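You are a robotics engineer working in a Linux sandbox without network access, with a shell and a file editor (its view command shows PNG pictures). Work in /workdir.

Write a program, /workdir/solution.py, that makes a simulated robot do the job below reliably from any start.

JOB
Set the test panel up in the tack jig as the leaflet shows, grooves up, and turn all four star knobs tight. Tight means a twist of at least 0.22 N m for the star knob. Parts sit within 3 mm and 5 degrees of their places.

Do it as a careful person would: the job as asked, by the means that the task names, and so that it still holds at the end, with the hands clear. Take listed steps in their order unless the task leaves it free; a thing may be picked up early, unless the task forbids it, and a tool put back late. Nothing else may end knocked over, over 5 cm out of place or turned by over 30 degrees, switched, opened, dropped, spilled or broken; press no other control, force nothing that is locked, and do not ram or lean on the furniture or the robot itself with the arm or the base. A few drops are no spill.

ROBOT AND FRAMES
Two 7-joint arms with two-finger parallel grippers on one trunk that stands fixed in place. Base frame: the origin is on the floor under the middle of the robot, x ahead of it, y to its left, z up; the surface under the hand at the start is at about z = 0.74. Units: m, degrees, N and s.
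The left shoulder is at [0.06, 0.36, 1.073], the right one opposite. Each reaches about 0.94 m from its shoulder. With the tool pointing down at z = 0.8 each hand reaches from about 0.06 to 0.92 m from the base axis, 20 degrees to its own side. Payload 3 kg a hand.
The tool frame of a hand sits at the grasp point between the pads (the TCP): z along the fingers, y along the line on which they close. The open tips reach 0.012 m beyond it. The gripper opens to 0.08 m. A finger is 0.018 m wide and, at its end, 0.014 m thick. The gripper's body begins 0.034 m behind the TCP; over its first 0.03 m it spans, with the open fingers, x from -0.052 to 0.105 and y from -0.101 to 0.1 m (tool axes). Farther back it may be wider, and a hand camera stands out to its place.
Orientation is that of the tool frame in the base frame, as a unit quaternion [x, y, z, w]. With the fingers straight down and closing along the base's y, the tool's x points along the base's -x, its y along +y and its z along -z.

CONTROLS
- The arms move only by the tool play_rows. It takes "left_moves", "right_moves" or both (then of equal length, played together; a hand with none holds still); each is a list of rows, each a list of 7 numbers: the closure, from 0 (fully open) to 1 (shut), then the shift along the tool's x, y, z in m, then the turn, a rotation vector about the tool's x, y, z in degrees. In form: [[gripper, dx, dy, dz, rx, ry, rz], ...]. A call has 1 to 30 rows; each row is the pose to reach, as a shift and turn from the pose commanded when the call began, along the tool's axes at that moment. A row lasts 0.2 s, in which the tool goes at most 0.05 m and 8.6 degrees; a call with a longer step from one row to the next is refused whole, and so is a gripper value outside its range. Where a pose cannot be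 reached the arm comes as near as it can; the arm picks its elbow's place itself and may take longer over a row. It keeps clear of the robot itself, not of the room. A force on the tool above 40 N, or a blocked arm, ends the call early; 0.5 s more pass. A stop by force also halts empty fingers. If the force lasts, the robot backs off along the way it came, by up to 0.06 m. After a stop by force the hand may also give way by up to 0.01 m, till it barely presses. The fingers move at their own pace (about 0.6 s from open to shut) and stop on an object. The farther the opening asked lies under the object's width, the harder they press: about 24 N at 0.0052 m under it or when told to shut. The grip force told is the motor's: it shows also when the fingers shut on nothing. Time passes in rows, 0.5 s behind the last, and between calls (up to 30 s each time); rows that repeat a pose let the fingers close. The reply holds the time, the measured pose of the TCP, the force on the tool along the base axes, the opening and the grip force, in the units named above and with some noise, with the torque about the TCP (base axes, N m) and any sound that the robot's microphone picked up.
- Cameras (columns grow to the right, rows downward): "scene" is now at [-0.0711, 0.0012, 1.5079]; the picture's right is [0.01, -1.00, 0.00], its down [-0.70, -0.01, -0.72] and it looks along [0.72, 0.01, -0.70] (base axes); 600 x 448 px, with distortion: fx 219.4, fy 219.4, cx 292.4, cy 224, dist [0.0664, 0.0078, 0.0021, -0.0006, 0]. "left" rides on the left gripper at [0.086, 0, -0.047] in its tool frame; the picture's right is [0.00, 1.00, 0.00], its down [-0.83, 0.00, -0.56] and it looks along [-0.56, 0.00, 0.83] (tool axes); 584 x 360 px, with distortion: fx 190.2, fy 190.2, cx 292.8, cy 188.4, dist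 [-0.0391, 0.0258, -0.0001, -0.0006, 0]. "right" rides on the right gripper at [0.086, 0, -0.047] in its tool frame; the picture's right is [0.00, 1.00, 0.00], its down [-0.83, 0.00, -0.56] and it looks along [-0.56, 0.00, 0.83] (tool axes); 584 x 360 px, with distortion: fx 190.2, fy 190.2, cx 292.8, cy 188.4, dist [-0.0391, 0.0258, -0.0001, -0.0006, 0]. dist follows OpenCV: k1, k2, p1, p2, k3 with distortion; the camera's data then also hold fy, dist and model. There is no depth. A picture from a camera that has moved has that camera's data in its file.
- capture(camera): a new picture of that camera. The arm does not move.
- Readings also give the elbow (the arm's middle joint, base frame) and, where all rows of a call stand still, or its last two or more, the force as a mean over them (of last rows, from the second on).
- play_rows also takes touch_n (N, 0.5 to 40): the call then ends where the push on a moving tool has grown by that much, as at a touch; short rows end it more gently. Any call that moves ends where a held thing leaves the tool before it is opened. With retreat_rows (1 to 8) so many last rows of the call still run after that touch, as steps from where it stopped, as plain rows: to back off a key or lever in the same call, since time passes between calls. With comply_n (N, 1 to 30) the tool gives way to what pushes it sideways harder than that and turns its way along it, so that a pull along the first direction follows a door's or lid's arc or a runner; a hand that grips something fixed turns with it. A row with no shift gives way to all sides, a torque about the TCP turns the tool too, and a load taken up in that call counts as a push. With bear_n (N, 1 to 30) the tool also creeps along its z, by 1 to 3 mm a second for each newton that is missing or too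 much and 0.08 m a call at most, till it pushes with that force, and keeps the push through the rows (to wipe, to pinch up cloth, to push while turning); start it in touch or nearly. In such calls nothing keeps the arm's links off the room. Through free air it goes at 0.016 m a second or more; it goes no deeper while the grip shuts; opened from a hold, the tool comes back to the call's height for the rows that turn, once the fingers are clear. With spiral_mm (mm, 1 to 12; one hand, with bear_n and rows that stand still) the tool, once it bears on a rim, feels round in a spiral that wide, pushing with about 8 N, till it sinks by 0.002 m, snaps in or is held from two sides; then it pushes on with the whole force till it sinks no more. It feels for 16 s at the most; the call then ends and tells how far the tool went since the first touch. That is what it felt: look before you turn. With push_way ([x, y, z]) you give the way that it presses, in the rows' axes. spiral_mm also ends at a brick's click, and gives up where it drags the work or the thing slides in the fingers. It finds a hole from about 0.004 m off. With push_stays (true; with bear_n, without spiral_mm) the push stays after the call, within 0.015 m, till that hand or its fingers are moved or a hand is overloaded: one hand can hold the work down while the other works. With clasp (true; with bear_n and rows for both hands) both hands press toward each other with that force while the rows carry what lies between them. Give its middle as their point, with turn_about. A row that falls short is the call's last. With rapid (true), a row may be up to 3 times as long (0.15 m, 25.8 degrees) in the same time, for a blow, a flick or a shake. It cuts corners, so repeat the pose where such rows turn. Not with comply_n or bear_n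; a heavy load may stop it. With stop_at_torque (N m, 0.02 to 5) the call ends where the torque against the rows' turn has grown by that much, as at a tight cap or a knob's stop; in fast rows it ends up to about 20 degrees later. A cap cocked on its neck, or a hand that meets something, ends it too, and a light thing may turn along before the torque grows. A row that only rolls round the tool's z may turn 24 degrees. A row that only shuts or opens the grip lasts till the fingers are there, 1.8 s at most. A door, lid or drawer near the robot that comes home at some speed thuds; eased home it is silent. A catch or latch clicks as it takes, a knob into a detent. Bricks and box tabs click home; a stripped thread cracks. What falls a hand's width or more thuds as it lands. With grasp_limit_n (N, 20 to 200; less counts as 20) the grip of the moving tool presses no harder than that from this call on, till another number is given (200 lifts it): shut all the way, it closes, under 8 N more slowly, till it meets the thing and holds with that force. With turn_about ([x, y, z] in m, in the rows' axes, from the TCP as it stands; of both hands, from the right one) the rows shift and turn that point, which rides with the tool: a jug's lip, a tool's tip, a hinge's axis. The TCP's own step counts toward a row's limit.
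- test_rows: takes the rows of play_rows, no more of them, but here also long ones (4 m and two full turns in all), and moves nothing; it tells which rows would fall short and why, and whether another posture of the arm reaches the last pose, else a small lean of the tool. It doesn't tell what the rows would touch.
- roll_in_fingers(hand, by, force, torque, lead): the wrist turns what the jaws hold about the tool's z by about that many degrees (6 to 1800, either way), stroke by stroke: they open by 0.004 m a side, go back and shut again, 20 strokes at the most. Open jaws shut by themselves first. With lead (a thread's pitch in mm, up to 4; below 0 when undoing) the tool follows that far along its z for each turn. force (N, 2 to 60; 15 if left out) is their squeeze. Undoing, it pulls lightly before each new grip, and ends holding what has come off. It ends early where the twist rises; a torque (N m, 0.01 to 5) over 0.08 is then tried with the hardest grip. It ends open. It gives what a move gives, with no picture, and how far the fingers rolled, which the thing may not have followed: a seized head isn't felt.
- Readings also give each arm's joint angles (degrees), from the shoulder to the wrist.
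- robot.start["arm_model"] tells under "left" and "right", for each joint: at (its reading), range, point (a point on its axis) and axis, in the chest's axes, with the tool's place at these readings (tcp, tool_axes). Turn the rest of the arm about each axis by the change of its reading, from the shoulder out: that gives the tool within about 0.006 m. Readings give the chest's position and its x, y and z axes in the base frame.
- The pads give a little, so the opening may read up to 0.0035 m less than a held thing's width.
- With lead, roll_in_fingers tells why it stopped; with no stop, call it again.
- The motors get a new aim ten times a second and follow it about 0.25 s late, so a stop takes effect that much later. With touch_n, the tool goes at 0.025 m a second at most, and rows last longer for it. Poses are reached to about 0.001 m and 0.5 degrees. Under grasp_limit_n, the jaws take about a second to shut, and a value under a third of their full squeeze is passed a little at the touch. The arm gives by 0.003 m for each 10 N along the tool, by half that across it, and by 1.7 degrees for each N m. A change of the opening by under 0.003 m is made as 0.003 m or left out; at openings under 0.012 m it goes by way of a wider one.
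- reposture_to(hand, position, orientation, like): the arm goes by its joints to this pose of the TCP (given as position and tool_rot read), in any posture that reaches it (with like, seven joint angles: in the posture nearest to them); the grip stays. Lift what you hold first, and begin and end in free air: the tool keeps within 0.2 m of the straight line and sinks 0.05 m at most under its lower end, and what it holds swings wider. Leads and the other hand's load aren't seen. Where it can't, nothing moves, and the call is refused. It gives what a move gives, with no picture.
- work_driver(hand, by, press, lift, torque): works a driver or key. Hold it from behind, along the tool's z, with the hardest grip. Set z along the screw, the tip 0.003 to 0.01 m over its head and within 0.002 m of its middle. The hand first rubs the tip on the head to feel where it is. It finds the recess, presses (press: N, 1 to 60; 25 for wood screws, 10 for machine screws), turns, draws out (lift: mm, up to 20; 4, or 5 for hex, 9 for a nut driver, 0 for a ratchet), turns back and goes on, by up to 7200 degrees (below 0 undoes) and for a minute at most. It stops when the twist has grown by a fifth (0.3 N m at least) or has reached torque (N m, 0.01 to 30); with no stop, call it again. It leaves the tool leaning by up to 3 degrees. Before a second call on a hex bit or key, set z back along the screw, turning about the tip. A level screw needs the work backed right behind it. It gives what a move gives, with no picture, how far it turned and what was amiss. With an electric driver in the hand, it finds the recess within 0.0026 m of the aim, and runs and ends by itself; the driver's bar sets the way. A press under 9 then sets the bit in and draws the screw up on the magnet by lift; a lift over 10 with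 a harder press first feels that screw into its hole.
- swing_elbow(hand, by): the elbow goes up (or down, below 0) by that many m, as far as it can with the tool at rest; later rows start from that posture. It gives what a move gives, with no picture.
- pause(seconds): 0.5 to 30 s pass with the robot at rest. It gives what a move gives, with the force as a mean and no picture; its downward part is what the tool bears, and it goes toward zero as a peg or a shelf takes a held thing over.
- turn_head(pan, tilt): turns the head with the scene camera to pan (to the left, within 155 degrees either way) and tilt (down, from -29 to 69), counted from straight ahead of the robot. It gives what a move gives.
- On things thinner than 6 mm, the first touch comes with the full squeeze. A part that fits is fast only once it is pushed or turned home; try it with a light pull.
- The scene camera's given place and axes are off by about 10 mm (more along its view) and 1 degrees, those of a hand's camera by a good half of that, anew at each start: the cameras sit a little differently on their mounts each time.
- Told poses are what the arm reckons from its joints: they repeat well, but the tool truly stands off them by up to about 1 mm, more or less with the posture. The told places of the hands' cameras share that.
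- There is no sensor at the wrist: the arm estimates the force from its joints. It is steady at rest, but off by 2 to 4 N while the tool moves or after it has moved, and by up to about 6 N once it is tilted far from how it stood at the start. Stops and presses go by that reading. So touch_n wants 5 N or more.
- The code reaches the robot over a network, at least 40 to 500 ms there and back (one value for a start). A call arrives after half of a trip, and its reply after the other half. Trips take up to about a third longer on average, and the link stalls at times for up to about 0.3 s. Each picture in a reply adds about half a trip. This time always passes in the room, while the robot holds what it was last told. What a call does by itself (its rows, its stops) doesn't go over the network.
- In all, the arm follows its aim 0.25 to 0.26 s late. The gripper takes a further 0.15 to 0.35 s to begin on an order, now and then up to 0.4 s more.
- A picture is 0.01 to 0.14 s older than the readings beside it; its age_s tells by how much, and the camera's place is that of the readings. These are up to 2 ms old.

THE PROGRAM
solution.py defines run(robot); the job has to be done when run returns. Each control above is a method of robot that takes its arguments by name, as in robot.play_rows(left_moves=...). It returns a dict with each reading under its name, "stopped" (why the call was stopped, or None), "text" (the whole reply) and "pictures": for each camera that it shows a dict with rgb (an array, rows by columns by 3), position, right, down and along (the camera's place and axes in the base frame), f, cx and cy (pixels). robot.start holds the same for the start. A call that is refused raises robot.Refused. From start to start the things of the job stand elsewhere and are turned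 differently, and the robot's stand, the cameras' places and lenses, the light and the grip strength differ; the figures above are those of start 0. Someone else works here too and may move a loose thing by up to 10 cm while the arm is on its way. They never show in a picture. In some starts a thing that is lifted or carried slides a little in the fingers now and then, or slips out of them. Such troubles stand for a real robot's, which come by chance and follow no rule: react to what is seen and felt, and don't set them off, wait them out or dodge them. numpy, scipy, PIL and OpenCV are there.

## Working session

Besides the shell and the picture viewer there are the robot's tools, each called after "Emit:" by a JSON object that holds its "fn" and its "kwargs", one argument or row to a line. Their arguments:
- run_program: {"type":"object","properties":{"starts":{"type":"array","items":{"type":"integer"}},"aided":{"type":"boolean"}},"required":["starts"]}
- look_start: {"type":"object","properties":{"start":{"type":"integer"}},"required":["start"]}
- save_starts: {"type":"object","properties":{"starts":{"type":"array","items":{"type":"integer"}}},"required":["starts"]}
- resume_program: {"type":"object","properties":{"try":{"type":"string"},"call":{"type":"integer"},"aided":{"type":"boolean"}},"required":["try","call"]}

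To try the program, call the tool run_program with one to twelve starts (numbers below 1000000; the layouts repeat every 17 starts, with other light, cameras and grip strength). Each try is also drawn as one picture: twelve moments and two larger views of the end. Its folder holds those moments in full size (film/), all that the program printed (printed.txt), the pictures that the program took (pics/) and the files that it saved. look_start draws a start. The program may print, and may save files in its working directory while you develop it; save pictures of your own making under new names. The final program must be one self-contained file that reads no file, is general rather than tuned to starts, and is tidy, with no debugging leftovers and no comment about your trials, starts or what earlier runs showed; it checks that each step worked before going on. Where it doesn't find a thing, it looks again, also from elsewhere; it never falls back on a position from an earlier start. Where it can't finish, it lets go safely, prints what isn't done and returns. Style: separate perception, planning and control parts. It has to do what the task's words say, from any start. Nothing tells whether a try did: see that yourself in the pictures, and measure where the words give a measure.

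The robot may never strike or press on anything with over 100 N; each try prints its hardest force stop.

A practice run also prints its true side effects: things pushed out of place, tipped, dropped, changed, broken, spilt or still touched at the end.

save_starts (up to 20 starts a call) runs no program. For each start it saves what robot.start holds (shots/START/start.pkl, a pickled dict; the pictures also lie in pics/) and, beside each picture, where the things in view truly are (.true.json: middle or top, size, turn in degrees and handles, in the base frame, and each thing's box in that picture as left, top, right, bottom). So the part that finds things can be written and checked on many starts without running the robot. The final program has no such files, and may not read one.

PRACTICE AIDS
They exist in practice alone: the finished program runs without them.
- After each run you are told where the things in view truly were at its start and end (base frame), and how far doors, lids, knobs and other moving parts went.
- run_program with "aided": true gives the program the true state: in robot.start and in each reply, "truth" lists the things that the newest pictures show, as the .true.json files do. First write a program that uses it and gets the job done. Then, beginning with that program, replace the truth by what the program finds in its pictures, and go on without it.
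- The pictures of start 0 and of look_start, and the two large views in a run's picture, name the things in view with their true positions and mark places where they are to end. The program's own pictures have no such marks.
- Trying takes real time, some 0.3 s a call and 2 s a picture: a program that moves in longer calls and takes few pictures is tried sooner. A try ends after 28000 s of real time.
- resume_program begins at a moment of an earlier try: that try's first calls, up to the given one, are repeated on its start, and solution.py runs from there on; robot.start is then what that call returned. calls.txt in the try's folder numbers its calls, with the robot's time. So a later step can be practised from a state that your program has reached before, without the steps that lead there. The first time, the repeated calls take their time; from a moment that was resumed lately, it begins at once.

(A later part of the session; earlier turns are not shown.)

```bash
cd /workdir/dev; cat src/60_arm.py src/65_scout.py
```

```text
# ======================================================================
# Control: the arms
# ======================================================================

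NOMINAL_TABLE_Z = 0.74


class Setback(Exception):
    """A step didn't work out and has to be planned anew."""


class Arm:
    """Plays tool paths, given as poses in the base frame, and keeps the latest readings."""

    def __init__(self, robot, side):
        self.robot, self.side, self.reach = robot, side, Reach(robot.start, side)
        self.camera = None
        self.load, self.held = None, None
        self.read(robot.start)
        self.aim = self.pose
        self.closure = 1 - min(self.opening / MAX_OPENING, 1.0)
        self.easy_posture = robot.start[side + "_joint angles"]

    def read(self, reply):
        """Take in a reply. `load` is the part in the hand, and `held` is its pose in the tool's frame."""
        self.pose = reading_pose(reply, self.side)
        self.force = np.array(reply[self.side + "_force"], float)
        self.torque = np.array(reply[self.side + "_torque"], float)
        self.opening = float(reply[self.side + "_opening"])
        self.is_wound_up = np.abs(reply[self.side + "_joint angles"][:3]).max() > 75
        self.stopped = reply.get("stopped") or ""
        if self.load:
            self.load.pose = self.pose @ self.held
            if self.opening < 0.006 or "left the tool" in self.stopped:
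                name, self.load, self.aim = self.load.kind.name, None, self.pose
                raise Setback(f"the {name} slipped out of the fingers")

    def call(self, control, **arguments):
        try:
            reply = getattr(self.robot, control)(**arguments)
        except self.robot.Refused as refusal:
            raise Setback(f"the {self.side} arm refused a move: {refusal}") from None
        self.read(reply)
        return reply

    def first_look(self, table_z):
        """A picture at rest, which also tells where the camera is said to sit and what the table top looks like."""
        picture = self.robot.capture(camera=self.side)["pictures"][self.side]
        self.camera = HandCamera(self.pose.inv() @ camera_pose(picture))
        view = View(picture, self.camera, self.opening)
        spots = np.stack(np.meshgrid(np.arange(0.58, 0.92, 0.01), np.arange(-0.5, 0.5, 0.01), [table_z]), -1).reshape(-1, 3)
        self.camera.table_tone = np.median(view.sample(view.project(spots[view.shows(spots)]), view.tone), axis=0)
        return view

    def look(self):
        picture = self.robot.capture(camera=self.side)["pictures"][self.side]
        return View(picture, self.camera, self.opening)

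    def play(self, poses, free=True, **options):
        """Go through the poses, one to a row; tells whether all rows ran. Not free, the tool may be touching something."""
        poses = list(poses)
        while poses:
            count = 1
            while count < min(len(poses), 30) and self.aim.angle_to(poses[count]) < 150:
                count += 1
            steps = [self.aim.inv() @ pose for pose in poses[:count]]
            rows = [[self.closure, *step.p.tolist(), *Rotation.from_matrix(step.R).as_rotvec(degrees=True).tolist()]
                    for step in steps]
            self.call("play_rows", **{self.side + "_moves": rows}, **options)
            self.aim, poses = poses[count - 1], poses[count:]
            astray = np.linalg.norm(self.aim.p - self.pose.p) > (0.005 if free and not poses else 0.012)
            if self.stopped or astray or self.aim.angle_to(self.pose) > 4:
                self.aim = self.pose
                return False
            if free:
                self.aim = self.aim.toward(self.pose, 0.3)
        return True

    def move(self, *goals, step=0.04, rest=1, **options):
        """Go to each goal in turn along straight lines, and rest at the last."""
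        poses, start = [], self.aim
        for goal in goals:
            poses += self.reach.between(start, goal, step)
            start = goal
        return self.play(poses + [start] * rest, **options)

    def rise(self, by, rest=0):
        self.move(self.reach.drawn_in(self.aim.raised(by), self.reach.LEAST_SPARE - 0.002), step=0.02, rest=rest)

    def lower(self, tool, force=7, beyond=0.004):
        """Go down to the tool pose, or a little beyond, till something is touched; gives how far above it that was."""
        self.move(tool.raised(-beyond), step=0.003, rest=0, touch_n=force, free=False)
        return self.pose.p[2] - tool.p[2]

    def press(self, poses, force, **options):
        """Go through the poses while bearing down with this force."""
        self.play(poses, free=False, bear_n=force, push_way=(-UP @ self.aim.R).tolist(), **options)
        self.aim = self.pose

    def intend_opening(self, opening):
        """Have the fingers go to this opening during the next move."""
        self.closure = float(np.clip(1 - opening / MAX_OPENING, 0, 1))

    def set_opening(self, opening):
        self.intend_opening(opening)
        self.play([self.aim] * 2)

    def let_go(self, opening):
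        self.load, self.aim = None, self.pose
        self.set_opening(opening)
        self.rise(0.06, rest=2)

    def roll(self, degrees, **options):
        """Turn what is between the fingers stroke by stroke; gives the degrees rolled, and ends with the fingers open."""
        reply = self.call("roll_in_fingers", hand=self.side, by=min(degrees, 1800), force=15, **options)
        self.aim = self.pose
        self.intend_opening(self.opening)
        return abs(reply.get("fingers rolled") or 0.0)

    def unwind(self, pose):
        """Go to a pose in free air by the joints, into a posture like the one at the start."""
        self.call("reposture_to", hand=self.side, position=pose.p.tolist(),
                  orientation=Rotation.from_matrix(pose.R).as_quat().tolist(), like=list(self.easy_posture))
        self.aim = self.pose


class Crew:
    """The two arms over the bench: one works while the other waits aside."""

    def __init__(self, robot):
        self.arms = {side: Arm(robot, side) for side in ("left", "right")}
        self.busy = set(self.arms)
        self.bench = None

    def use(self, side):
        """The arm on this side, with the other one out of its way."""
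        for other in self.busy - {side}:
            self.park(self.arms[other])
        self.busy.add(side)
        return self.arms[side]

    @staticmethod
    def waiting_pose(arm):
        return hand_pose((0.64, arm.reach.sign * 0.54, NOMINAL_TABLE_Z + 0.19))

    def park(self, arm):
        arm.intend_opening(MAX_OPENING)
        self.travel(arm, self.waiting_pose(arm))
        if arm.is_wound_up:
            arm.unwind(self.waiting_pose(arm).raised(0.04))
        self.busy.discard(arm.side)

    def travel(self, arm, goal):
        """Up, over whatever lies in the way, and down to the goal. A load is carried low and gently."""
        for attempt in range(2 if arm.load else 3):
            if attempt == 2:
                arm.rise(max(NOMINAL_TABLE_Z + 0.27 - arm.pose.p[2], 0.01), rest=2)
                arm.unwind(self.waiting_pose(arm).raised(0.04))
            if arm.move(*self.way(arm, goal, 0.02 * (attempt > 0)), goal, step=0.025 if arm.load else 0.04, rest=2):
                return
            note('  SHORT', arm.stopped, M(goal.p - arm.pose.p), round(goal.angle_to(arm.pose)))
        arm.reach.failed.append(goal)
        raise Setback(f"the {arm.side} arm didn't get where it was to go")

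    def way(self, arm, goal, extra):
        """Waypoints that keep the hand and its load clear of all that is known, and well clear while something is missing."""
        if not self.bench:
            return []
        bench, body = self.bench, gripper_model(round(arm.opening, 2)).cloud[::3]
        if not arm.load:
            return bench.obstacles().route(arm.reach, arm.aim, goal, body, extra + (0.055 if bench.missing else 0.02))
        body = np.vstack([body[body[:, 2] > -0.11], arm.held(arm.load.kind.model.cloud[::2])])
        detours = () if arm.load.kind in (PIN, KNOB) else bench.detours(arm.aim.p, goal.p)
        return bench.obstacles(arm.load).route(arm.reach, arm.aim, goal, body, extra + 0.012, detours, bench.peril)

    def picture_from(self, arm, pose):
        self.travel(arm, pose)
        return arm.look()

    def pictures_from(self, arm, poses):
        """Pictures from those of the poses that the arm gets to."""
        views = []
        for pose in poses:
            with suppress(Setback):
                views.append(self.picture_from(arm, pose))
        return views
# ======================================================================
# Control: looking for things
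# ======================================================================

PARTS = {BACKING: 2, TAB: 4, MIDDLE: 1, SILL: 2, PIN: 4, CLAMP: 2, KNOB: 4, RACK: 1}


class Scout:
    """Moves the hands' cameras about and keeps the bench up to date with what they show."""

    def __init__(self, crew):
        self.crew = crew
        self.bench = None
        self.jig_for = {}

    def get_bearings(self):
        """Find the jig, fit each hand's camera to it, and find the parts. `jig_for` is the jig as each arm reckons it."""
        views, rough = [], None
        for x, y, height, lean in ((0.62, 0.27, 0.28, -15), (0.70, 0.20, 0.24, -5), (0.60, 0.36, 0.32, -20)):
            for arm in self.crew.arms.values():
                arm.move(hand_pose((x, arm.reach.sign * y, NOMINAL_TABLE_Z + height), 0, lean), rest=2)
                views.append(arm.look() if arm.camera else arm.first_look(NOMINAL_TABLE_Z))
            rough = find_jig(views, NOMINAL_TABLE_Z)
            if rough:
                break
        else:
            raise Setback("the jig wasn't found")
        for side in self.crew.arms:
            arm = self.crew.use(side)
            self.jig_for[side] = self.measure_jig(arm, rough)
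            stands = ((0.78, 0.36, -90, -5), (0.80, 0.30, 0, 0), (0.64, 0.30, 0, -15))
            views += self.crew.pictures_from(arm, [hand_pose((x, arm.reach.sign * y, rough.p[2] + 0.17), arm.reach.sign * yaw, lean)
                                                   for x, y, yaw, lean in stands])
        jig = self.jig_for["left"].toward(self.jig_for["right"], 0.5)
        top = TopView(views, (0.45, -0.62), (1.05, 0.62))
        reaches = {side: arm.reach for side, arm in self.crew.arms.items()}
        bench = self.bench = self.crew.bench = Bench(reaches, jig, top.table_outline(jig.p[2] - PLATE_THICKNESS))
        bench.loose = find_parts(top, bench.table_z, PARTS, [bench.jig])
        for kind, count in PARTS.items():
            found = [thing for thing in bench.loose if thing.kind is kind]
            bench.missing += [Thing(kind, found[0].pose if found else jig) for _ in range(count - len(found))]

    def measure_jig(self, arm, rough):
        """Pictures of the jig from several sides, and from more if those don't agree."""
        s, views = arm.reach.sign, []
        for stands in ((((-0.03, 0, 0.13), 0, 0), ((-0.07, 0, 0.125), 0, 20), ((-0.02, s * 0.03, 0.135), -90, 0), ((-0.04, s * 0.05, 0.14), -180, 0)),
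                       (((-0.04, 0, 0.16), -135, 0), ((-0.04, s * 0.02, 0.16), -45, 5), ((-0.03, s * 0.03, 0.15), 45, 0))):
            views += self.crew.pictures_from(arm, [hand_pose(rough.p + offset, s * yaw, lean) for offset, yaw, lean in stands])
            arm.camera.error = np.zeros(6)
            jig = calibrate(views, rough) if len(views) > 2 else None
            if jig:
                return jig
        raise Setback(f"the {arm.side} camera's pictures of the jig don't agree")

    def look_round(self, point, side=None):
        """Pictures of a place from several sides, beginning at the side that the hand is nearest to."""
        arm = self.crew.use(side or self.bench.nearest_side(point))
        arm.intend_opening(MAX_OPENING)
        poses = self.bench.viewpoints(arm.side, point)
        if poses and arm.reach.turning(arm.aim, poses[0]) > arm.reach.turning(arm.aim, poses[-1]):
            poses.reverse()
        return self.crew.pictures_from(arm, poses)

    def sight(self, arm, thing, tool):
        """Look at a loose part from just above before it is touched; it is a setback if it or a neighbour has moved."""
        bench, view = self.bench, self.crew.picture_from(arm, tool)
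        gone = [other for other in bench.loose if not other.sure and is_gone(other, view, bench.bodies(other))]
        if thing.is_upright:
            seen = refit(thing.kind, thing.pose, [view], bench.bodies(thing))
            note(' sight', round(seen.score, 2), D(thing.pose.inv() @ seen.pose), truth_near(thing.kind, seen.pose))
            pose = Pose(seen.pose.p, thing.pose.R) if thing.kind is PIN else seen.pose
            if seen.score > 0.3 and thing.distance_to(pose) < 0.005:
                thing.pose, gone = pose, [other for other in gone if other is not thing]
            elif not thing.sure:
                gone.append(thing)
        for other in gone:
            bench.doubt(other)
        if gone:
            raise Setback(f"the {gone[-1].kind.name} isn't where it was")

    def sits_right(self, slot, views):
        """Whether these pictures, all from one hand, show the slot's part in its place."""
        thing = self.bench.fitted[slot]
        side = next(side for side, arm in self.crew.arms.items() if arm.camera is views[0].camera)
        expected = self.jig_for[side] @ self.bench.jig.pose.inv() @ thing.pose
        others = self.bench.bodies(thing)
        seen = best_fit((KNOB,), expected, views, others) if slot.kind is KNOB else fit_upright(slot.kind, expected, views, others, False)
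        off = expected.inv() @ seen.pose
        note(' sits', slot, len(views), round(seen.score, 2), D(off), truth_near(slot.kind, Pose.flat(.755, .05, .76) @ slot.place))
        return seen.score > 0.4 and np.linalg.norm(off.p) < 0.0027 and (slot.kind in (PIN, KNOB) or abs(off.yaw) < 5)

    def confirm(self, arm, slot):
        """See that a part that has just been let go sits in its slot."""
        if not self.sits_right(slot, [arm.look()]):
            views = self.look_round(self.bench.jig.pose(slot.place.p), arm.side)
            if not (views and self.sits_right(slot, views)):
                raise Setback(f"{slot} doesn't sit right")

    def review_fitted(self, views):
        """Check the fitted parts that these pictures show well; one that doesn't sit right is booked as missing."""
        bench = self.bench
        for slot, thing in list(bench.fitted.items()):
            if not thing.sure and is_in_sight(thing, views, bench.bodies(thing)) and not self.sits_right(slot, views):
                bench.doubt(thing)

    def review_loose(self, views):
        """Bring the loose things that these pictures show well up to date; one that has gone is booked as missing."""
        bench = self.bench
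        for thing in list(bench.loose):
            others = bench.bodies(thing)
            if sum(is_gone(thing, view, others) for view in views) >= 2:
                bench.doubt(thing)
            elif thing.is_upright and not thing.sure and is_in_sight(thing, views, others):
                seen = refit(thing.kind, thing.pose, views, others)
                note('  review', thing.kind.name, round(seen.score, 2), D(thing.pose.inv() @ seen.pose))
                if seen.score > 0.3:
                    thing.pose = seen.pose
                else:
                    bench.doubt(thing)

    def search(self):
        """Look for the missing things where they last were, then all over the table; those not found are given up.

        The fitted parts in the pictures are checked last, since a thing that is still missing may lie on them.
        """
        bench, visited, unchecked = self.bench, [], []
        while bench.missing:
            places = [thing.centre for thing in bench.missing]
            places += sorted(bench.search_places(), key=lambda place: np.linalg.norm(place - places[0]))
            place = next((place for place in places if all(np.linalg.norm((place - other)[:2]) > 0.05 for other in visited)), None)
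            if place is None:
                print("Not found:", ", ".join(thing.kind.name for thing in bench.missing))
                bench.missing = []
                return
            visited.append(place)
            unchecked.append((self.look_round(place), place))
            self.pick_out_all(*unchecked[-1])
            while unchecked and not bench.missing:
                views, place = unchecked.pop()
                self.review_fitted(views)
                if bench.missing:
                    self.pick_out_all(views, place)

    def pick_out_all(self, views, place):
        """Book the missing things that lie about this place, each after a look from close by."""
        bench = self.bench
        self.review_loose(views)
        for lost in sorted(bench.missing, key=lambda thing: -thing.kind.model.radius):
            found = self.pick_out(lost, views, place, 0.2)
            if found.score > 0.05 and (found.score < 0.2 or np.linalg.norm((found.centre - place)[:2]) > 0.05):
                first, closer = found, self.look_round(found.centre)
                self.review_loose(closer)
                found = self.pick_out(first, closer, first.centre, 0.04)
                found.score += 0.04 * (found.distance_to(first.pose) < 0.004)
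            if found.score > 0.14:
                found.sure = True
                bench.forget(lost)
                bench.enter(found)

    def pick_out(self, lost, views, place, radius):
        """The likeliest such thing that the pictures show within this radius of the place, at an open slot or anywhere."""
        bench, kind, area = self.bench, lost.kind, self.bench.area(place, radius)
        if not (views and len(area)):
            return Thing(kind, lost.pose)
        slots = [bench.jig.pose @ slot.place for slot in bench.open_slots() if slot.kind is kind]
        slots = [pose for pose in slots if np.linalg.norm((pose.p - place)[:2]) < radius]
        found = find_seated(kind, views, bench.bodies(), slots)
        if not found:
            hints = [lost.pose, *slots] if np.linalg.norm(lost.centre - place) < 0.2 else slots
            found = identify(kind, views, bench.things(), bench.table_z, area, hints)
            found.score *= bench.covers(found.centre)
        note(' search' if radius > 0.1 else '  closer', kind.name, M(place), 'at', M(found.centre), round(found.pose.tilt), round(found.score, 2), truth_near(found.kind, found.pose))
        return found
```

```bash
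cd /workdir/dev; cat src/10_geometry.py src/20_models.py; cat hdr.py
```

```text
# ======================================================================
# Geometry: poses, cameras and solid models
# ======================================================================

UP = np.array([0.0, 0.0, 1.0])


def unit(v):
    v = np.asarray(v, float)
    return v / np.maximum(np.linalg.norm(v, axis=-1, keepdims=True), 1e-12)


def spread_on_sphere(count):
    z, angle = np.linspace(-1, 1, 2 * count + 1)[1::2], np.arange(count) * np.pi * (3 - 5 ** 0.5)
    return np.column_stack([np.sqrt(1 - z * z) * np.cos(angle), np.sqrt(1 - z * z) * np.sin(angle), z])


BEARINGS = spread_on_sphere(300)


def turn(axis, degrees):
    return Rotation.from_rotvec(unit(axis) * np.radians(degrees)).as_matrix()


def wrap(degrees, period=360.0):
    return (degrees + period / 2) % period - period / 2


class Pose:
    """A rigid placement: rotation matrix R and position p."""

    def __init__(self, p=(0, 0, 0), R=None):
        self.p = np.array(p, float)
        self.R = np.eye(3) if R is None else np.array(R, float)

    @staticmethod
    def flat(x, y, z, yaw=0.0):
        return Pose((x, y, z), turn(UP, yaw))

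    @staticmethod
    def twist(v):
        return Pose(v[:3], Rotation.from_rotvec(v[3:]).as_matrix())

    def __matmul__(self, other):
        return Pose(self.p + self.R @ other.p, self.R @ other.R)

    def __call__(self, points):
        return np.asarray(points, float) @ self.R.T + self.p

    def inv(self):
        return Pose(-self.R.T @ self.p, self.R.T)

    def shifted(self, by):
        return Pose(self.p + by, self.R)

    def raised(self, by):
        return Pose(self.p + UP * by, self.R)

    def turned(self, axis, degrees, about=None):
        about = self.p if about is None else np.asarray(about, float)
        R = turn(axis, degrees)
        return Pose(about + R @ (self.p - about), R @ self.R)

    def angle_to(self, other):
        return float(np.degrees(Rotation.from_matrix(self.R.T @ other.R).magnitude()))

    def toward(self, other, share):
        rotvec = Rotation.from_matrix(self.R.T @ other.R).as_rotvec() * share
        return Pose(self.p + (other.p - self.p) * share, self.R @ Rotation.from_rotvec(rotvec).as_matrix())

    @property
    def yaw(self):
        return float(np.degrees(np.arctan2(self.R[1, 0] - self.R[0, 1], self.R[0, 0] + self.R[1, 1])))

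    @property
    def tilt(self):
        return float(np.degrees(np.arccos(np.clip(self.R[2, 2], -1, 1))))


class Lens:
    """Pinhole projection with OpenCV's distortion, in the camera's own axes."""

    def __init__(self, picture):
        self.f = np.array([picture["f"], picture.get("fy", picture["f"])], float)
        self.c = np.array([picture["cx"], picture["cy"]], float)
        self.dist = np.array(picture.get("dist", np.zeros(5)), float)

    def project(self, q):
        depth = np.maximum(q[..., 2], 1e-3)
        x, y = np.clip(q[..., 0] / depth, -3, 3), np.clip(q[..., 1] / depth, -3, 3)
        k1, k2, p1, p2, k3 = self.dist
        r2 = x * x + y * y
        radial = 1 + r2 * (k1 + r2 * (k2 + r2 * k3))
        u = x * radial + 2 * p1 * x * y + p2 * (r2 + 2 * x * x)
        v = y * radial + p1 * (r2 + 2 * y * y) + 2 * p2 * x * y
        return np.stack([u, v], -1) * self.f + self.c

    def rays(self, pixels):
        K = np.array([[self.f[0], 0, self.c[0]], [0, self.f[1], self.c[1]], [0, 0, 1]])
        stop = (cv2.TERM_CRITERIA_COUNT | cv2.TERM_CRITERIA_EPS, 30, 1e-6)
        xy = cv2.undistortPointsIter(np.asarray(pixels, float).reshape(-1, 1, 2), K, self.dist, None, None, stop)
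        return np.column_stack([xy.reshape(-1, 2), np.ones(len(xy))])


class Convex:
    """A convex solid: its corners, face planes (n.x + d <= 0 inside) and edges."""

    def __init__(self, corners, tag=""):
        self.corners = np.array(corners, float)
        self.tag = tag
        hull = ConvexHull(self.corners)
        planes, face_of = [], []
        for plane in hull.equations:
            same = [i for i, known in enumerate(planes) if known[:3] @ plane[:3] > 1 - 1e-8]
            if not same:
                planes.append(plane)
            face_of.append(same[0] if same else len(planes) - 1)
        self.planes = np.array(planes)
        self.edges = []
        for a, (simplex, neighbours) in enumerate(zip(hull.simplices, hull.neighbors)):
            for k, b in enumerate(neighbours):
                if a < b and face_of[a] != face_of[b]:
                    self.edges.append((*np.delete(simplex, k), face_of[a], face_of[b]))
        self.centre = (self.corners.min(0) + self.corners.max(0)) / 2
        self.extent = np.ptp(self.corners, axis=0) / 2
        self.radius = np.linalg.norm(self.corners - self.centre, axis=1).max()

    def distance(self, points):
        """Signed distance to the nearest face plane: below zero inside."""
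        return (points @ self.planes[:, :3].T + self.planes[:, 3]).max(-1)

    def entry(self, eye, ways, grow=0.0):
        """Where the rays eye + t * way enter the solid; inf for those that miss it."""
        start = self.planes[:, :3] @ eye + self.planes[:, 3] - grow
        slope = ways @ self.planes[:, :3].T
        slope[np.abs(slope) < 1e-12] = 1e-12
        t = -start / slope
        first = np.where(slope < 0, t, -np.inf).max(1)
        last = np.where(slope > 0, t, np.inf).min(1)
        return np.where((first < last) & (last > 0), first, np.inf)


def box(x, y, z, tag=""):
    return Convex([(a, b, c) for a in x for b in y for c in z], tag)


def extrusion(profile, half_length, tag=""):
    """A convex x-z profile drawn out along y."""
    return Convex([(x, y, z) for x, z in profile for y in (-half_length, half_length)], tag)


def lathe(rings, at=(0, 0), sides=20, tag=""):
    """A convex body of revolution about a vertical axis, from (radius, z) rings."""
    angles = np.arange(sides) * 2 * np.pi / sides
    return Convex([(at[0] + r * np.cos(a), at[1] + r * np.sin(a), z) for r, z in rings for a in angles], tag)


class Model:
    """A union of convex solids, with points sampled on the edges that a camera can see."""

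    def __init__(self, solids, holes=(), spacing=0.003):
        self.solids, self.spacing = solids, spacing
        self.corners = np.vstack([s.corners for s in solids])
        self.radius = np.linalg.norm(self.corners, axis=1).max()
        rows = []
        for index, solid in enumerate(solids):
            for i, j, fa, fb in solid.edges:
                a, b = solid.corners[i], solid.corners[j]
                na, nb = solid.planes[fa, :3], solid.planes[fb, :3]
                if na[2] < nb[2]:
                    na, nb = nb, na
                count = max(1, int(np.linalg.norm(b - a) / spacing))
                for t in (np.arange(count) + 0.5) / count:
                    rows.append((*(a + (b - a) * t), *unit(b - a), *na, *nb, index))
        rows = np.array(rows)
        rows = rows[~self._at_joint(rows)]
        for x, y, z, radius, facing in holes:
            for a in np.arange(16) * np.pi / 8:
                out = np.array([np.cos(a), np.sin(a), 0])
                rows = np.vstack([rows, (*((x, y, z) + radius * out), *np.cross(UP, out), *(UP * facing), *-out, -1)])
        self.points, self.tangents = rows[:, 0:3], rows[:, 3:6]
        self.upper, self.lower = rows[:, 6:9], rows[:, 9:12]
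        self.tags = np.array([solids[int(i)].tag if i >= 0 else "hole" for i in rows[:, 12]])
        self.sharp = (self.upper * self.lower).sum(1) < np.cos(np.radians(32))

    def _at_joint(self, rows):
        """Edge points where one solid merely meets another."""
        points, na, nb = rows[:, 0:3], rows[:, 6:9], rows[:, 9:12]
        joint = np.zeros(len(rows), bool)
        for index, solid in enumerate(self.solids):
            for out, along in ((na, nb), (nb, na)):
                inward = unit(along - out * (along * out).sum(1, keepdims=True))
                joint |= (solid.distance(points + 1e-4 * (out - inward)) < 0) & (rows[:, 12] != index)
        return joint

    @cached_property
    def skin(self):
        """Points and outward normals spread over the outer faces."""
        rows = []
        for solid in self.solids:
            for plane in solid.planes:
                normal = plane[:3]
                a = unit(np.cross(normal, UP if abs(normal[2]) < 0.9 else (0, 1, 0)))
                axes = np.array([a, np.cross(normal, a)])
                flat = solid.corners[np.abs(solid.corners @ normal + plane[3]) < 1e-7] @ axes.T
                low, size = flat.min(0), np.ptp(flat, axis=0)
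                steps = [low[k] + size[k] * (np.arange(n) + 0.5) / n for k, n in enumerate(np.ceil(size / 0.004))]
                points = np.stack(np.meshgrid(*steps), -1).reshape(-1, 2) @ axes - normal * plane[3]
                points = points[(solid.distance(points) < 1e-7) & (self.distance(points + 1e-4 * normal) > 0)]
                rows.append(np.hstack([points, np.tile(normal, (len(points), 1))]))
        rows = np.vstack(rows)
        return rows[:, :3], rows[:, 3:]

    @cached_property
    def cloud(self):
        return np.vstack([self.skin[0], self.corners, self.points[self.sharp]])

    def distance(self, points):
        return np.min([s.distance(points) for s in self.solids], axis=0)

    def ranges(self, pose, eye, ways, grow=0.0):
        """How far these rays from the eye go till they meet the model; inf for those that miss it."""
        eye, ways = pose.inv()(eye), ways @ pose.R
        reach = np.full(len(ways), np.inf)
        in_line = np.flatnonzero(eye @ eye - (ways @ eye) ** 2 < (self.radius + 2 * abs(grow)) ** 2)
        ways = ways[in_line]
        for solid in self.solids if len(in_line) else ():
            offset = solid.centre - eye
            near = offset @ offset - (ways @ offset) ** 2 < (solid.radius + 2 * abs(grow)) ** 2
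            if near.any():
                reach[in_line[near]] = np.minimum(reach[in_line[near]], solid.entry(eye, ways[near], grow))
        return reach

    def hides(self, pose, eye, points, grow=0.0):
        """Which of the points lie behind this model, seen from the eye."""
        return self.ranges(pose, eye, unit(points - eye), grow) < np.linalg.norm(points - eye, axis=1) - 0.0006

    @cached_property
    def aspects(self):
        """For each of the BEARINGS: an even sample of the edge points seen from there, and the length that each stands for."""
        samples, lengths = [], []
        for bearing in BEARINGS:
            upper, lower = self.upper @ bearing, self.lower @ bearing
            index = np.flatnonzero((upper * lower < 0) | (self.sharp & (np.minimum(upper, lower) > 0.1)))
            index = index[~self.hides(Pose(), bearing * 10, self.points[index])]
            samples.append(np.random.default_rng(0).permutation(np.resize(np.random.default_rng(1).permutation(index), 160)))
            lengths.append(len(index) * self.spacing)
        return np.array(samples), np.array(lengths)

    @cached_property
    def skin_aspects(self):
        """For each of the BEARINGS: which points of the skin are seen from there."""
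        points, normals = self.skin
        return np.array([(normals @ bearing > 0.2) & ~self.hides(Pose(), bearing * 10, points) for bearing in BEARINGS])
# ======================================================================
# What the things are like
# ======================================================================
# The jig's frame lies in the middle of the plate's top, x across the planks and y along them.
# A part's frame lies in the middle of its foot, with the axes it has in the jig.

MM = 0.001
SIGNS = (-1, 1)
PLATE_THICKNESS = 0.020
STUD_X, STUD_Y, STUD_TOP = 0.0615, 0.100, 0.075
HOLE_X, HOLE_Y = 0.0845, 0.050
RACK_FLOOR = 0.004


def mm(*values):
    return np.array(values, float) * MM


def jig_model():
    solids = [box(mm(-110, 110), mm(-140, 140), (-PLATE_THICKNESS, 0), "plate")]
    holes = []
    for a in SIGNS:
        solids.append(box(a * mm(58, 70), mm(-75, 75), mm(0, 15), "rail"))
        solids.append(box(mm(-40.5, 40.5), a * mm(111.5, 116.5), mm(0, 5), "frame"))
        solids.append(box(mm(-40.5, 40.5), a * mm(75.5, 80.5), mm(0, 5), "frame"))
        solids.append(box(mm(-8.5, 8.5), a * mm(80.5, 111.5), mm(0, 5), "frame"))
        for b in SIGNS:
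            solids.append(box(b * mm(35.5, 40.5), a * mm(80.5, 111.5), mm(0, 5), "frame"))
            solids.append(box(b * mm(36.5, 40.5), a * mm(50, 75.5), mm(0, 5), "frame"))
            solids.append(box(b * mm(13.5, 17.5), a * mm(50, 75.5), mm(0, 5), "frame"))
            stud = [(0.004, 0), (0.004, STUD_TOP - MM), (0.003, STUD_TOP)]
            solids.append(lathe(stud, (b * STUD_X, a * STUD_Y), 12, "stud"))
            holes.append((b * HOLE_X, a * HOLE_Y, 0, 0.008, 1))
    return Model(solids, holes)


def backing_model():
    return Model([box(mm(-9, 9), mm(-75, 75), mm(0, 15))])


def tab_model():
    halves = [extrusion(mm((0, 0), (s * 13, 0), (s * 13, 37), (s * 2.5, 37), (0, 34.5)), 0.015) for s in SIGNS]
    return Model(halves, spacing=0.002)


def middle_model():
    deck = mm((-22, 11), (22, 11), (22, 20), (20, 22), (-20, 22), (-22, 20))
    return Model([box(mm(-27, 27), mm(-80, 80), mm(0, 11)), extrusion(deck, 0.080)])


def sill_model():
    deck = mm((-25, 11), (25, 11), (25, 22), (-23, 22), (-25, 20))
    return Model([box(mm(-20, 25), mm(-80, 80), mm(0, 11)), extrusion(deck, 0.080),
                  box(mm(3, 25), mm(-80, 80), mm(22, 38))])


def pin_model():
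    return Model([lathe(mm((6.5, 0), (7.5, 1), (7.5, 16))), lathe(mm((11, 16), (11, 48.8), (8.8, 51)))], spacing=0.002)


def clamp_model():
    holes = [(0, s * STUD_Y, z, 0.0047, facing) for s in SIGNS for z, facing in ((0.012, 1), (0, -1))]
    return Model([box(mm(-11, 11), mm(-115, 115), mm(0, 12))], holes)


def knob_model():
    lobe = mm((0, 0), (12.6, -7.25), (18.6, -3.0), (20, -1.2), (20, 1.2), (18.6, 3.0), (12.6, 7.25))
    corners = np.array([(x * k, y * k, z) for x, y in lobe for k, z in ((1, 0.012), (1, 0.0248), (0.94, 0.026))])
    lobes = [Convex(corners @ turn(UP, angle).T) for angle in range(0, 360, 60)]
    return Model(lobes + [lathe(mm((9, 0), (9, 12)), tag="hub")], spacing=0.002)


def rack_model():
    return Model([box(mm(-20, 20), mm(-100, 100), mm(0, 20))])


@lru_cache(maxsize=None)
def gripper_model(opening, whole=True):
    """The hand in its tool frame, at this opening; whole, it includes its camera and the wrist."""
    half = opening / 2
    solids = [Convex([mm(s * x, t * 103, z) for s in SIGNS for t in SIGNS for x, z in ((20, -34), (30, -100))], "body"),
              box(mm(-53, -28), mm(-16, 16), mm(-80, -44), "body")]
    if whole:
        housing = ((74, -57), (94, -46), (108, -66), (88, -80))
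        solids.append(Convex([mm(x, t * 15, z) for t in SIGNS for x, z in housing], "body"))
        solids.append(lathe(mm((48, -100), (80, -200)), sides=8, tag="body"))
    for s in SIGNS:
        solids.append(box(mm(-9, 9), (s * half, s * (half + 0.0145)), mm(-7, 12), "finger"))
        shank = ((5, -5), (14.5, -5), (27, -22), (27, -34), (8, -34))
        solids.append(Convex([(x, s * (half + y * MM), z * MM) for x in mm(-10.5, 10.5) for y, z in shank], "finger"))
    return Model(solids, spacing=0.004)


@dataclass(eq=False)
class Kind:
    """A sort of part: its shape and colour, and the turn about its z that leaves it looking the same."""
    name: str
    model: Model
    colour: str
    period: float

    @cached_property
    def height(self):
        return self.model.corners[:, 2].max()

    @cached_property
    def half(self):
        return self.model.corners[:, :2].max(0)

    @cached_property
    def middle(self):
        return np.array([0, 0, self.height / 2])

    @cached_property
    def is_long(self):
        return self.model.corners[:, 1].max() > 0.05

    @cached_property
    def symmetries(self):
        return [Pose.flat(0, 0, 0, angle) for angle in np.arange(0, 360, self.period)]

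    @cached_property
    def rests(self):
        """The poses in which the part lies still on a level top at z = 0, with its middle over the origin."""
        poses, centroid = [], self.model.skin[0].mean(0)
        for axis in {"run-off tab": "xy", "stop pin": "x", "star knob": "x"}.get(self.name, "y"):
            turns = Rotation.from_euler(axis, np.arange(360)[:, None], degrees=True).as_matrix()
            heights = -((self.model.corners - centroid) @ turns[:, 2].T).min(0)
            for angle in np.flatnonzero(heights == minimum_filter1d(heights, 25, mode="wrap")):
                pose = Pose(UP * heights[angle] - turns[angle] @ centroid, turns[angle])
                if not any((pose @ s).R[2] @ other.R[2] > 0.99 for other in poses for s in self.symmetries):
                    poses.append(pose)
        return poses


JIG = Kind("jig", jig_model(), "dark", 180)
BACKING = Kind("backing bar", backing_model(), "copper", 180)
TAB = Kind("run-off tab", tab_model(), "metal", 180)
MIDDLE = Kind("middle plank", middle_model(), "metal", 180)
SILL = Kind("sill plank", sill_model(), "metal", 360)
PIN = Kind("stop pin", pin_model(), "metal", 18)
CLAMP = Kind("clamp bar", clamp_model(), "blue", 180)
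KNOB = Kind("star knob", knob_model(), "black", 60)
RACK = Kind("pin rack", rack_model(), "yellow", 180)
import itertools
from collections import Counter
from contextlib import contextmanager, suppress
from dataclasses import dataclass
from functools import cached_property, lru_cache

import cv2
import numpy as np
from scipy.ndimage import minimum_filter1d
from scipy.spatial import ConvexHull
from scipy.spatial.transform import Rotation
```

```bash
cd /workdir/dev; cat x_dev.py x_stress.py x_exp.py t_p7.py t_p9.py nv.sh nq.sh odd.sh tv.sh t_v.py
```

```text
# ---- development harness
import pickle,time,traceback,os
KINDS={k.name:k for k in (BACKING,TAB,MIDDLE,SILL,PIN,CLAMP,KNOB,RACK,JIG)}
LOG=[]; VIEWS=[]; LINES=[]; CALLS=[0]; TRUTH=[None]
def plain(x):
    if isinstance(x,Pose): return ('Pose',x.p.copy(),x.R.copy())
    if isinstance(x,Kind): return ('Kind',x.name)
    if isinstance(x,Model): return ('Model',[k.name for k in KINDS.values() if k.model is x][0])
    if isinstance(x,Thing): return ('Thing',x.kind.name,plain(x.pose),x.score,x.sure)
    if isinstance(x,View): return ('View',x.number)
    if isinstance(x,(list,tuple)): return [plain(y) for y in x]
    if isinstance(x,dict): return {(k.name if hasattr(k,'name') else k):plain(v) for k,v in x.items()}
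    if isinstance(x,(int,float,str,np.ndarray,np.generic,type(None))): return x
    return None
def rich(x):
    if isinstance(x,tuple):
        if x[0]=='Pose': return Pose(x[1],x[2])
        if x[0]=='Kind': return KINDS[x[1]]
        if x[0]=='Thing': return Thing(KINDS[x[1]],rich(x[2]),*x[3:])
    if isinstance(x,list): return [rich(y) for y in x]
    if isinstance(x,dict): return {k:rich(v) for k,v in x.items()}
    return x
def note(*a):
    LINES.append(f'[{CALLS[0]}] '+' '.join(str(x) for x in a)); open('notes.txt','a').write(LINES[-1]+'\n')
def M(v): return np.round(np.asarray(v)*1000,1).tolist()
def D(pose): return f"{M(pose.p)} {np.round(Rotation.from_matrix(pose.R).as_rotvec(degrees=True),1).tolist()}"
_init=View.__init__
def _view_init(self,picture,camera=None,opening=0.08):
    _init(self,picture,camera,opening); self.number=len(VIEWS); VIEWS.append((dict(picture),camera,opening,CALLS[0]))
View.__init__=_view_init
DEPTH=[0]
def traced(f):
    def g(*a,**k):
        args=plain(a); DEPTH[0]+=1
        try: r=f(*a,**k)
        finally: DEPTH[0]-=1
        if not DEPTH[0]: LOG.append((f.__name__,CALLS[0],args,plain(k),plain(r),TRUTH[0]))
        return r
    return g
for _n in ('fit_upright','find_held','fit_jig','find_parts','calibrate','refit','identify','end_shows','best_fit'):
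    if _n in globals(): globals()[_n]=traced(globals()[_n])
class Spy:
    def __init__(s,r): s.r=r; s.start=r.start; s.Refused=r.Refused
    def __getattr__(s,n):
        def call(**k):
            CALLS[0]+=1; rep=getattr(s.r,n)(**k)
            if rep.get('truth'): TRUTH[0]=rep['truth']
            if n=='test_rows': open('trace.txt','a').write(f'[{CALLS[0]}] test {rep.get("text")}\n')
            elif n!='capture':
                sd='left' if 'left_moves' in k or k.get('hand')=='left' else 'right'
                o={a:b for a,b in k.items() if 'moves' not in a}
                snd=[l for l in rep.get('text','').split('\n') if 'ound' in l or 'heard' in l]
                open('trace.txt','a').write(f"[{CALLS[0]}] t={rep['time_s']} {n} {sd} n={len(k.get(sd+'_moves',[]))} {o} p={M(rep[sd+'_position'])} F={rep[sd+'_force']} T={rep[sd+'_torque']} open={rep[sd+'_opening']} grip={rep[sd+'_grip_force']} j={[round(x) for x in rep[sd+'_joint angles']]} stop={rep.get('stopped')} {snd}\n")
            if 'time_s' in rep: CLOCK[0]=rep['time_s']
            return rep
        return call
def truth_near(kind,pose):
    best=None
    for t in TRUTH[0] or []:
        if t['name']==kind.name:
            d=np.array(t['centre'])-pose(kind.middle)
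            if best is None or np.linalg.norm(d)<np.linalg.norm(best[0]): best=(d,t)
    return f"true {M(best[0])} yaw {wrap(best[1]['yaw']+90-pose.yaw,min(kind.period,180)):.1f} tilt {best[1]['tilt']}" if best else ''
def snapshot(J):
    B=J.scout.bench; C=J.crew
    d=plain(dict(cams={s:(a.camera.told,a.camera.error,a.camera.table_tone) for s,a in C.arms.items()},jig_for=J.scout.jig_for,jig=B.jig.pose,loose=B.loose,missing=B.missing,
        fitted=[(B.slots.index(s),t) for s,t in B.fitted.items()],busy=list(C.busy),outline=B.outline,easy={s:list(a.easy_posture) for s,a in C.arms.items()},failed={s:a.reach.failed for s,a in C.arms.items()}))
    d['start']={k:C.arms['left'].robot.start[k] for k in('chest position','arm_model')}
    SNAPS[CALLS[0]]=d; pickle.dump(SNAPS,open('snaps.pkl','wb'))
SNAPS={}; CLOCK=[0]
def restore(robot,path,call):
    d=pickle.load(open(path,'rb'))[call]; CALLS[0]=call
    robot.start={**d.pop('start'),**robot.start}
    d=rich(d); J=Job(robot); C=J.crew
    for s,a in C.arms.items():
        a.camera=HandCamera(d['cams'][s][0]); a.camera.error,a.camera.table_tone=d['cams'][s][1:]; a.easy_posture=d['easy'][s]; a.reach.failed=d['failed'][s]
    J.scout.jig_for=d['jig_for']; C.busy=set(d['busy']); B=C.bench=J.scout.bench=Bench({s:a.reach for s,a in C.arms.items()},d['jig'],d['outline']); B.loose=d['loose']; B.missing=d['missing']
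    for i,t in d['fitted']: B.fitted[B.slots[i]]=t
    return J
def lean_of(T): return round(np.degrees(np.arcsin(np.clip(T.R[2,0],-1,1))))
def describe(J,slot,m):
    snapshot(J); t=f't={CLOCK[0]:.0f}'
    if m is None: return f'NO MOVE {slot} {t}'
    if isinstance(m,Drag): return f'DRAG {m.thing.kind.name} {M(m.thing.pose.p)} {M(m.shifts[-1])} lean {lean_of(m.press.tool)} {t}'
    if m.slot: return f'FIT {slot} {m.side} {m.cost:.1f} {M(m.grip.tool.p)} lean {lean_of(m.grip.tool)} {t}'
    return f'MOVE {m.thing.kind.name} {m.side} {m.cost:.1f} {M(m.thing.centre)} tilt {m.take.part.tilt:.0f}>{m.leave.part.tilt:.0f} lean {lean_of(m.take.tool)}>{lean_of(m.leave.tool)} w {M(m.grip.width)} to {M(m.leave.part.p)} {t}'
def dump():
    cams={id(c):(plain(c.told),c.error,c.table_tone) for p,c,o,n in VIEWS if c}
    pickle.dump((LOG,[(p,cams.get(id(c)),o,n) for p,c,o,n in VIEWS]),open('log.pkl','wb'))
def harness(body):
    def run(robot):
        try: body(Spy(robot))
        except Exception: note(traceback.format_exc()); print(traceback.format_exc().strip().split("\n")[-1])
        dump()
    return run

_run=run
run=harness(_run)
# ---- dev only: let go of the load at random to exercise the recovery
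RNG=[None]; FUSE=[None]; CHANCE=0.25
_call=Arm.call; _take=Handler.take
def take(self,arm,move):
    if RNG[0] is None: RNG[0]=np.random.default_rng(int(abs(arm.robot.start['left_position'][1])*1e4)+SEED)
    _take(self,arm,move)
    FUSE[0]=int(RNG[0].integers(2,24)) if RNG[0].random()<CHANCE*(1 if move.take.part.tilt<3 else 0.3) else None
def call(self,control,**k):
    key=self.side+'_moves'
    if control=='play_rows' and self.load and FUSE[0] is not None and len(k)==1:
        rows=k[key]
        if FUSE[0]<len(rows):
            n=FUSE[0]; FUSE[0]=None; loose=1-(self.opening+0.007)/0.08
            rows=rows[:n]+[[loose,*r[1:]] for r in rows[n:n+2]]
            self.robot.play_rows(**{key:rows+rows[-1:]})
            rep=dict(self.robot.play_rows(**{key:[[1,0,0,0,0,0,0]]*2}))
            note('  DROP',self.load.kind.name,M(rep[self.side+'_position']),rep[self.side+'_opening'])
            self.read(rep); self.aim=self.pose; rep['stopped']='regripped'; self.stopped='regripped'; return rep
        FUSE[0]-=len(rows)
    return _call(self,control,**k)
Arm.call=call; Handler.take=take
SEED=1
def no_tighten(self,bench,handler): self.tight={s for s in bench.slots if s.kind is KNOB}
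Job.tighten_knobs=no_tighten
def body(robot):
    J=restore(robot,'/workdir/runs/028_start44/snaps.pkl',810)
    B=J.scout.bench; B.slots[:]=B.slots[:15]
    J.fill_slots(B,Handler(J.crew,J.scout))
run=harness(body)
# far long parts: how far out can they be fetched
from t_p2 import *
def bench(run,call):
    d=pickle.load(open(f'/workdir/runs/{run}/snaps.pkl','rb')); k=max(c for c in d if c<=call); d=d[k]; r=Run.__new__(Run); st=d.pop('start'); d=r.rich(d)
    B=Bench({s:Reach(st,s) for s in('left','right')},d['jig'],d['outline']); B.loose=d['loose']
    for i,t in d['fitted']: B.fitted[B.slots[i]]=t
    return B
if __name__=='__main__':
  for k in (SILL,CLAMP): print(len(presses(k)))
  for x,y,yaw in ((.948,.333,0),(.96,.333,0),(.97,.333,0),(.975,.36,0),(.96,.25,15),(.96,.42,-15),(.95,.33,180),(.97,.33,180)):
    B=bench('022_start42',204); t=[t for t in B.loose if t.kind is SILL][0]; t.pose=Pose.flat(x,y,t.pose.p[2],yaw); print('--',x,y,yaw)
    for i in range(5):
        slot=B.open_slots()[0]; t0=time.time(); m=B.next_move(slot)
        print(describe(slot,m), M(m.press.tool.p) if isinstance(m,Drag) else '', f'{time.time()-t0:.0f}s')
        if not isinstance(m,Drag): break
        m.thing.pose=m.thing.pose.shifted(m.shifts[-1])
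  for x,y,yaw in ((.93,-.2,0),(.94,-.2,0),(.95,-.25,10),(.96,-.33,0),(.92,-.13,0),(.93,-.42,-10)):
    B=bench('022_start40',300); ts=[t for t in B.loose if t.kind is CLAMP]; t=max(ts,key=lambda t:t.pose.p[0]); t.pose=Pose.flat(x,y,t.pose.p[2],yaw); print('--',x,y,yaw,len(ts),B.open_slots()[0])
    for i in range(5):
        slot=B.open_slots()[0]; t0=time.time(); m=B.next_move(slot)
        print(describe(slot,m), M(m.press.tool.p) if isinstance(m,Drag) else '', f'{time.time()-t0:.0f}s')
        if not isinstance(m,Drag): break
        m.thing.pose=m.thing.pose.shifted(m.shifts[-1])
# why is there no tidy move
from t_p7 import *
def why(run,call):
    B=bench(run,call)
    for t in B.loose:
        if not B.is_astray(t): continue
        print(run,call,t.kind.name,M(t.centre),round(t.pose.tilt),np.round(t.pose.R[2],2))
        poses=[t.pose@s for s in t.kind.symmetries]; ob=B.obstacles(t); n=Counter()
        for g in pinches(t.kind):
            o=slants(g,poses,B.table_z)
            if not o: continue
            n['slant']+=1
            for side,r in B.reaches.items():
                if any(r.allows(p@g.tool) and r.spare((p@g.tool).raised(HOVER))>r.LEAST_SPARE for p,c in o): n['reach '+side]+=1
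                s=best_stand(r,g,o,ob,TAKING_GAPS,HOVER)
                if s:
                    n['stand '+side]+=1
                    if B.comes_down_clear(t,g,s): n['clear '+side]+=1
        print(dict(n),{s:len(B.free_spots(t,(s,),6)) for s in B.reaches})
        t0=time.time(); print(describe(B.open_slots()[0],B.next_move(B.open_slots()[0])),round(time.time()-t0))
if __name__=='__main__':
    for a in (('031_start55',596),('031_start53',391),('031_start54',93)): why(*a)
#!/bin/bash
# nv.sh RUN from to : notes, compact
f=$(ls -d /workdir/runs/$1*|head -1)
awk -v a=${2:-0} -v b=${3:-99999} '{n=substr($1,2)+0; if($1~/^\[/&&n>=a&&n<=b)print}' $f/notes.txt | sed 's/, /,/g; s/\.0\b//g; s/-0\b\([],]\)/0\1/g; s/  */ /g; s/ tilt 0//; s/ open.*//' | cut -c1-${4:-150}
#!/bin/bash
./nv.sh $1 ${2:-0} ${3:-99999} ${4:-125} | grep -v " sits \| review \| slide \| sight \| held \| lower \|set down"
#!/bin/bash
# odd.sh RUNGLOB : anything unusual in the notes
for f in /workdir/runs/$1; do echo "== $(basename $f)"; grep -E "SETBACK|firm|spiral|felt|NO MOVE|search|closer|MOVE.*tilt [1-9]|Trace|Error" $f/notes.txt | sed 's/, /,/g; s/\.0\b//g; s/  */ /g; s/ tilt 0$//; s/ yaw [-0-9.]*//' | cut -c1-${2:-120}; done
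#!/bin/bash
f=$(ls -d /workdir/runs/$1*|head -1)
awk -v a=${2:-0} -v b=${3:-99999} '{n=substr($1,2)+0; if(n>=a&&n<=b)print}' $f/trace.txt | sed "s/, /,/g; s/play_rows //; s/'push_way': [^]]*\]//; s/ T=[^]]*\]//; s/ stop=/ /; s/None \[\]//; s/stopped in row//; s/the force on the tool changed.*/touch/; s/{} //; s/ hand)/)/" | cut -c1-${4:-190}
# t_v.py RUN scale cols call.. : the pictures taken at or before these calls, with overlay of traced results
from rl import *
import sys
r=Run(sys.argv[1]); ims=[]
for c in map(int,sys.argv[4:]):
    v=r.at(c); th=[]
    for f,n,a,k,res,t in r.log:
        if n==v.call:
            a=r.rich(a); res=r.rich(res)
            if f=='find_held': th.append(Thing(a[0],v.tool@res))
            elif f=='end_shows': th.append(a[0])
            elif isinstance(res,Thing): th.append(res)
    im=overlay(v,th,int(sys.argv[2]),label=False); cv2.putText(im,str(v.call),(5,15),0,.5,(255,255,0)); ims.append(im)
save(ims,int(sys.argv[3]))
```

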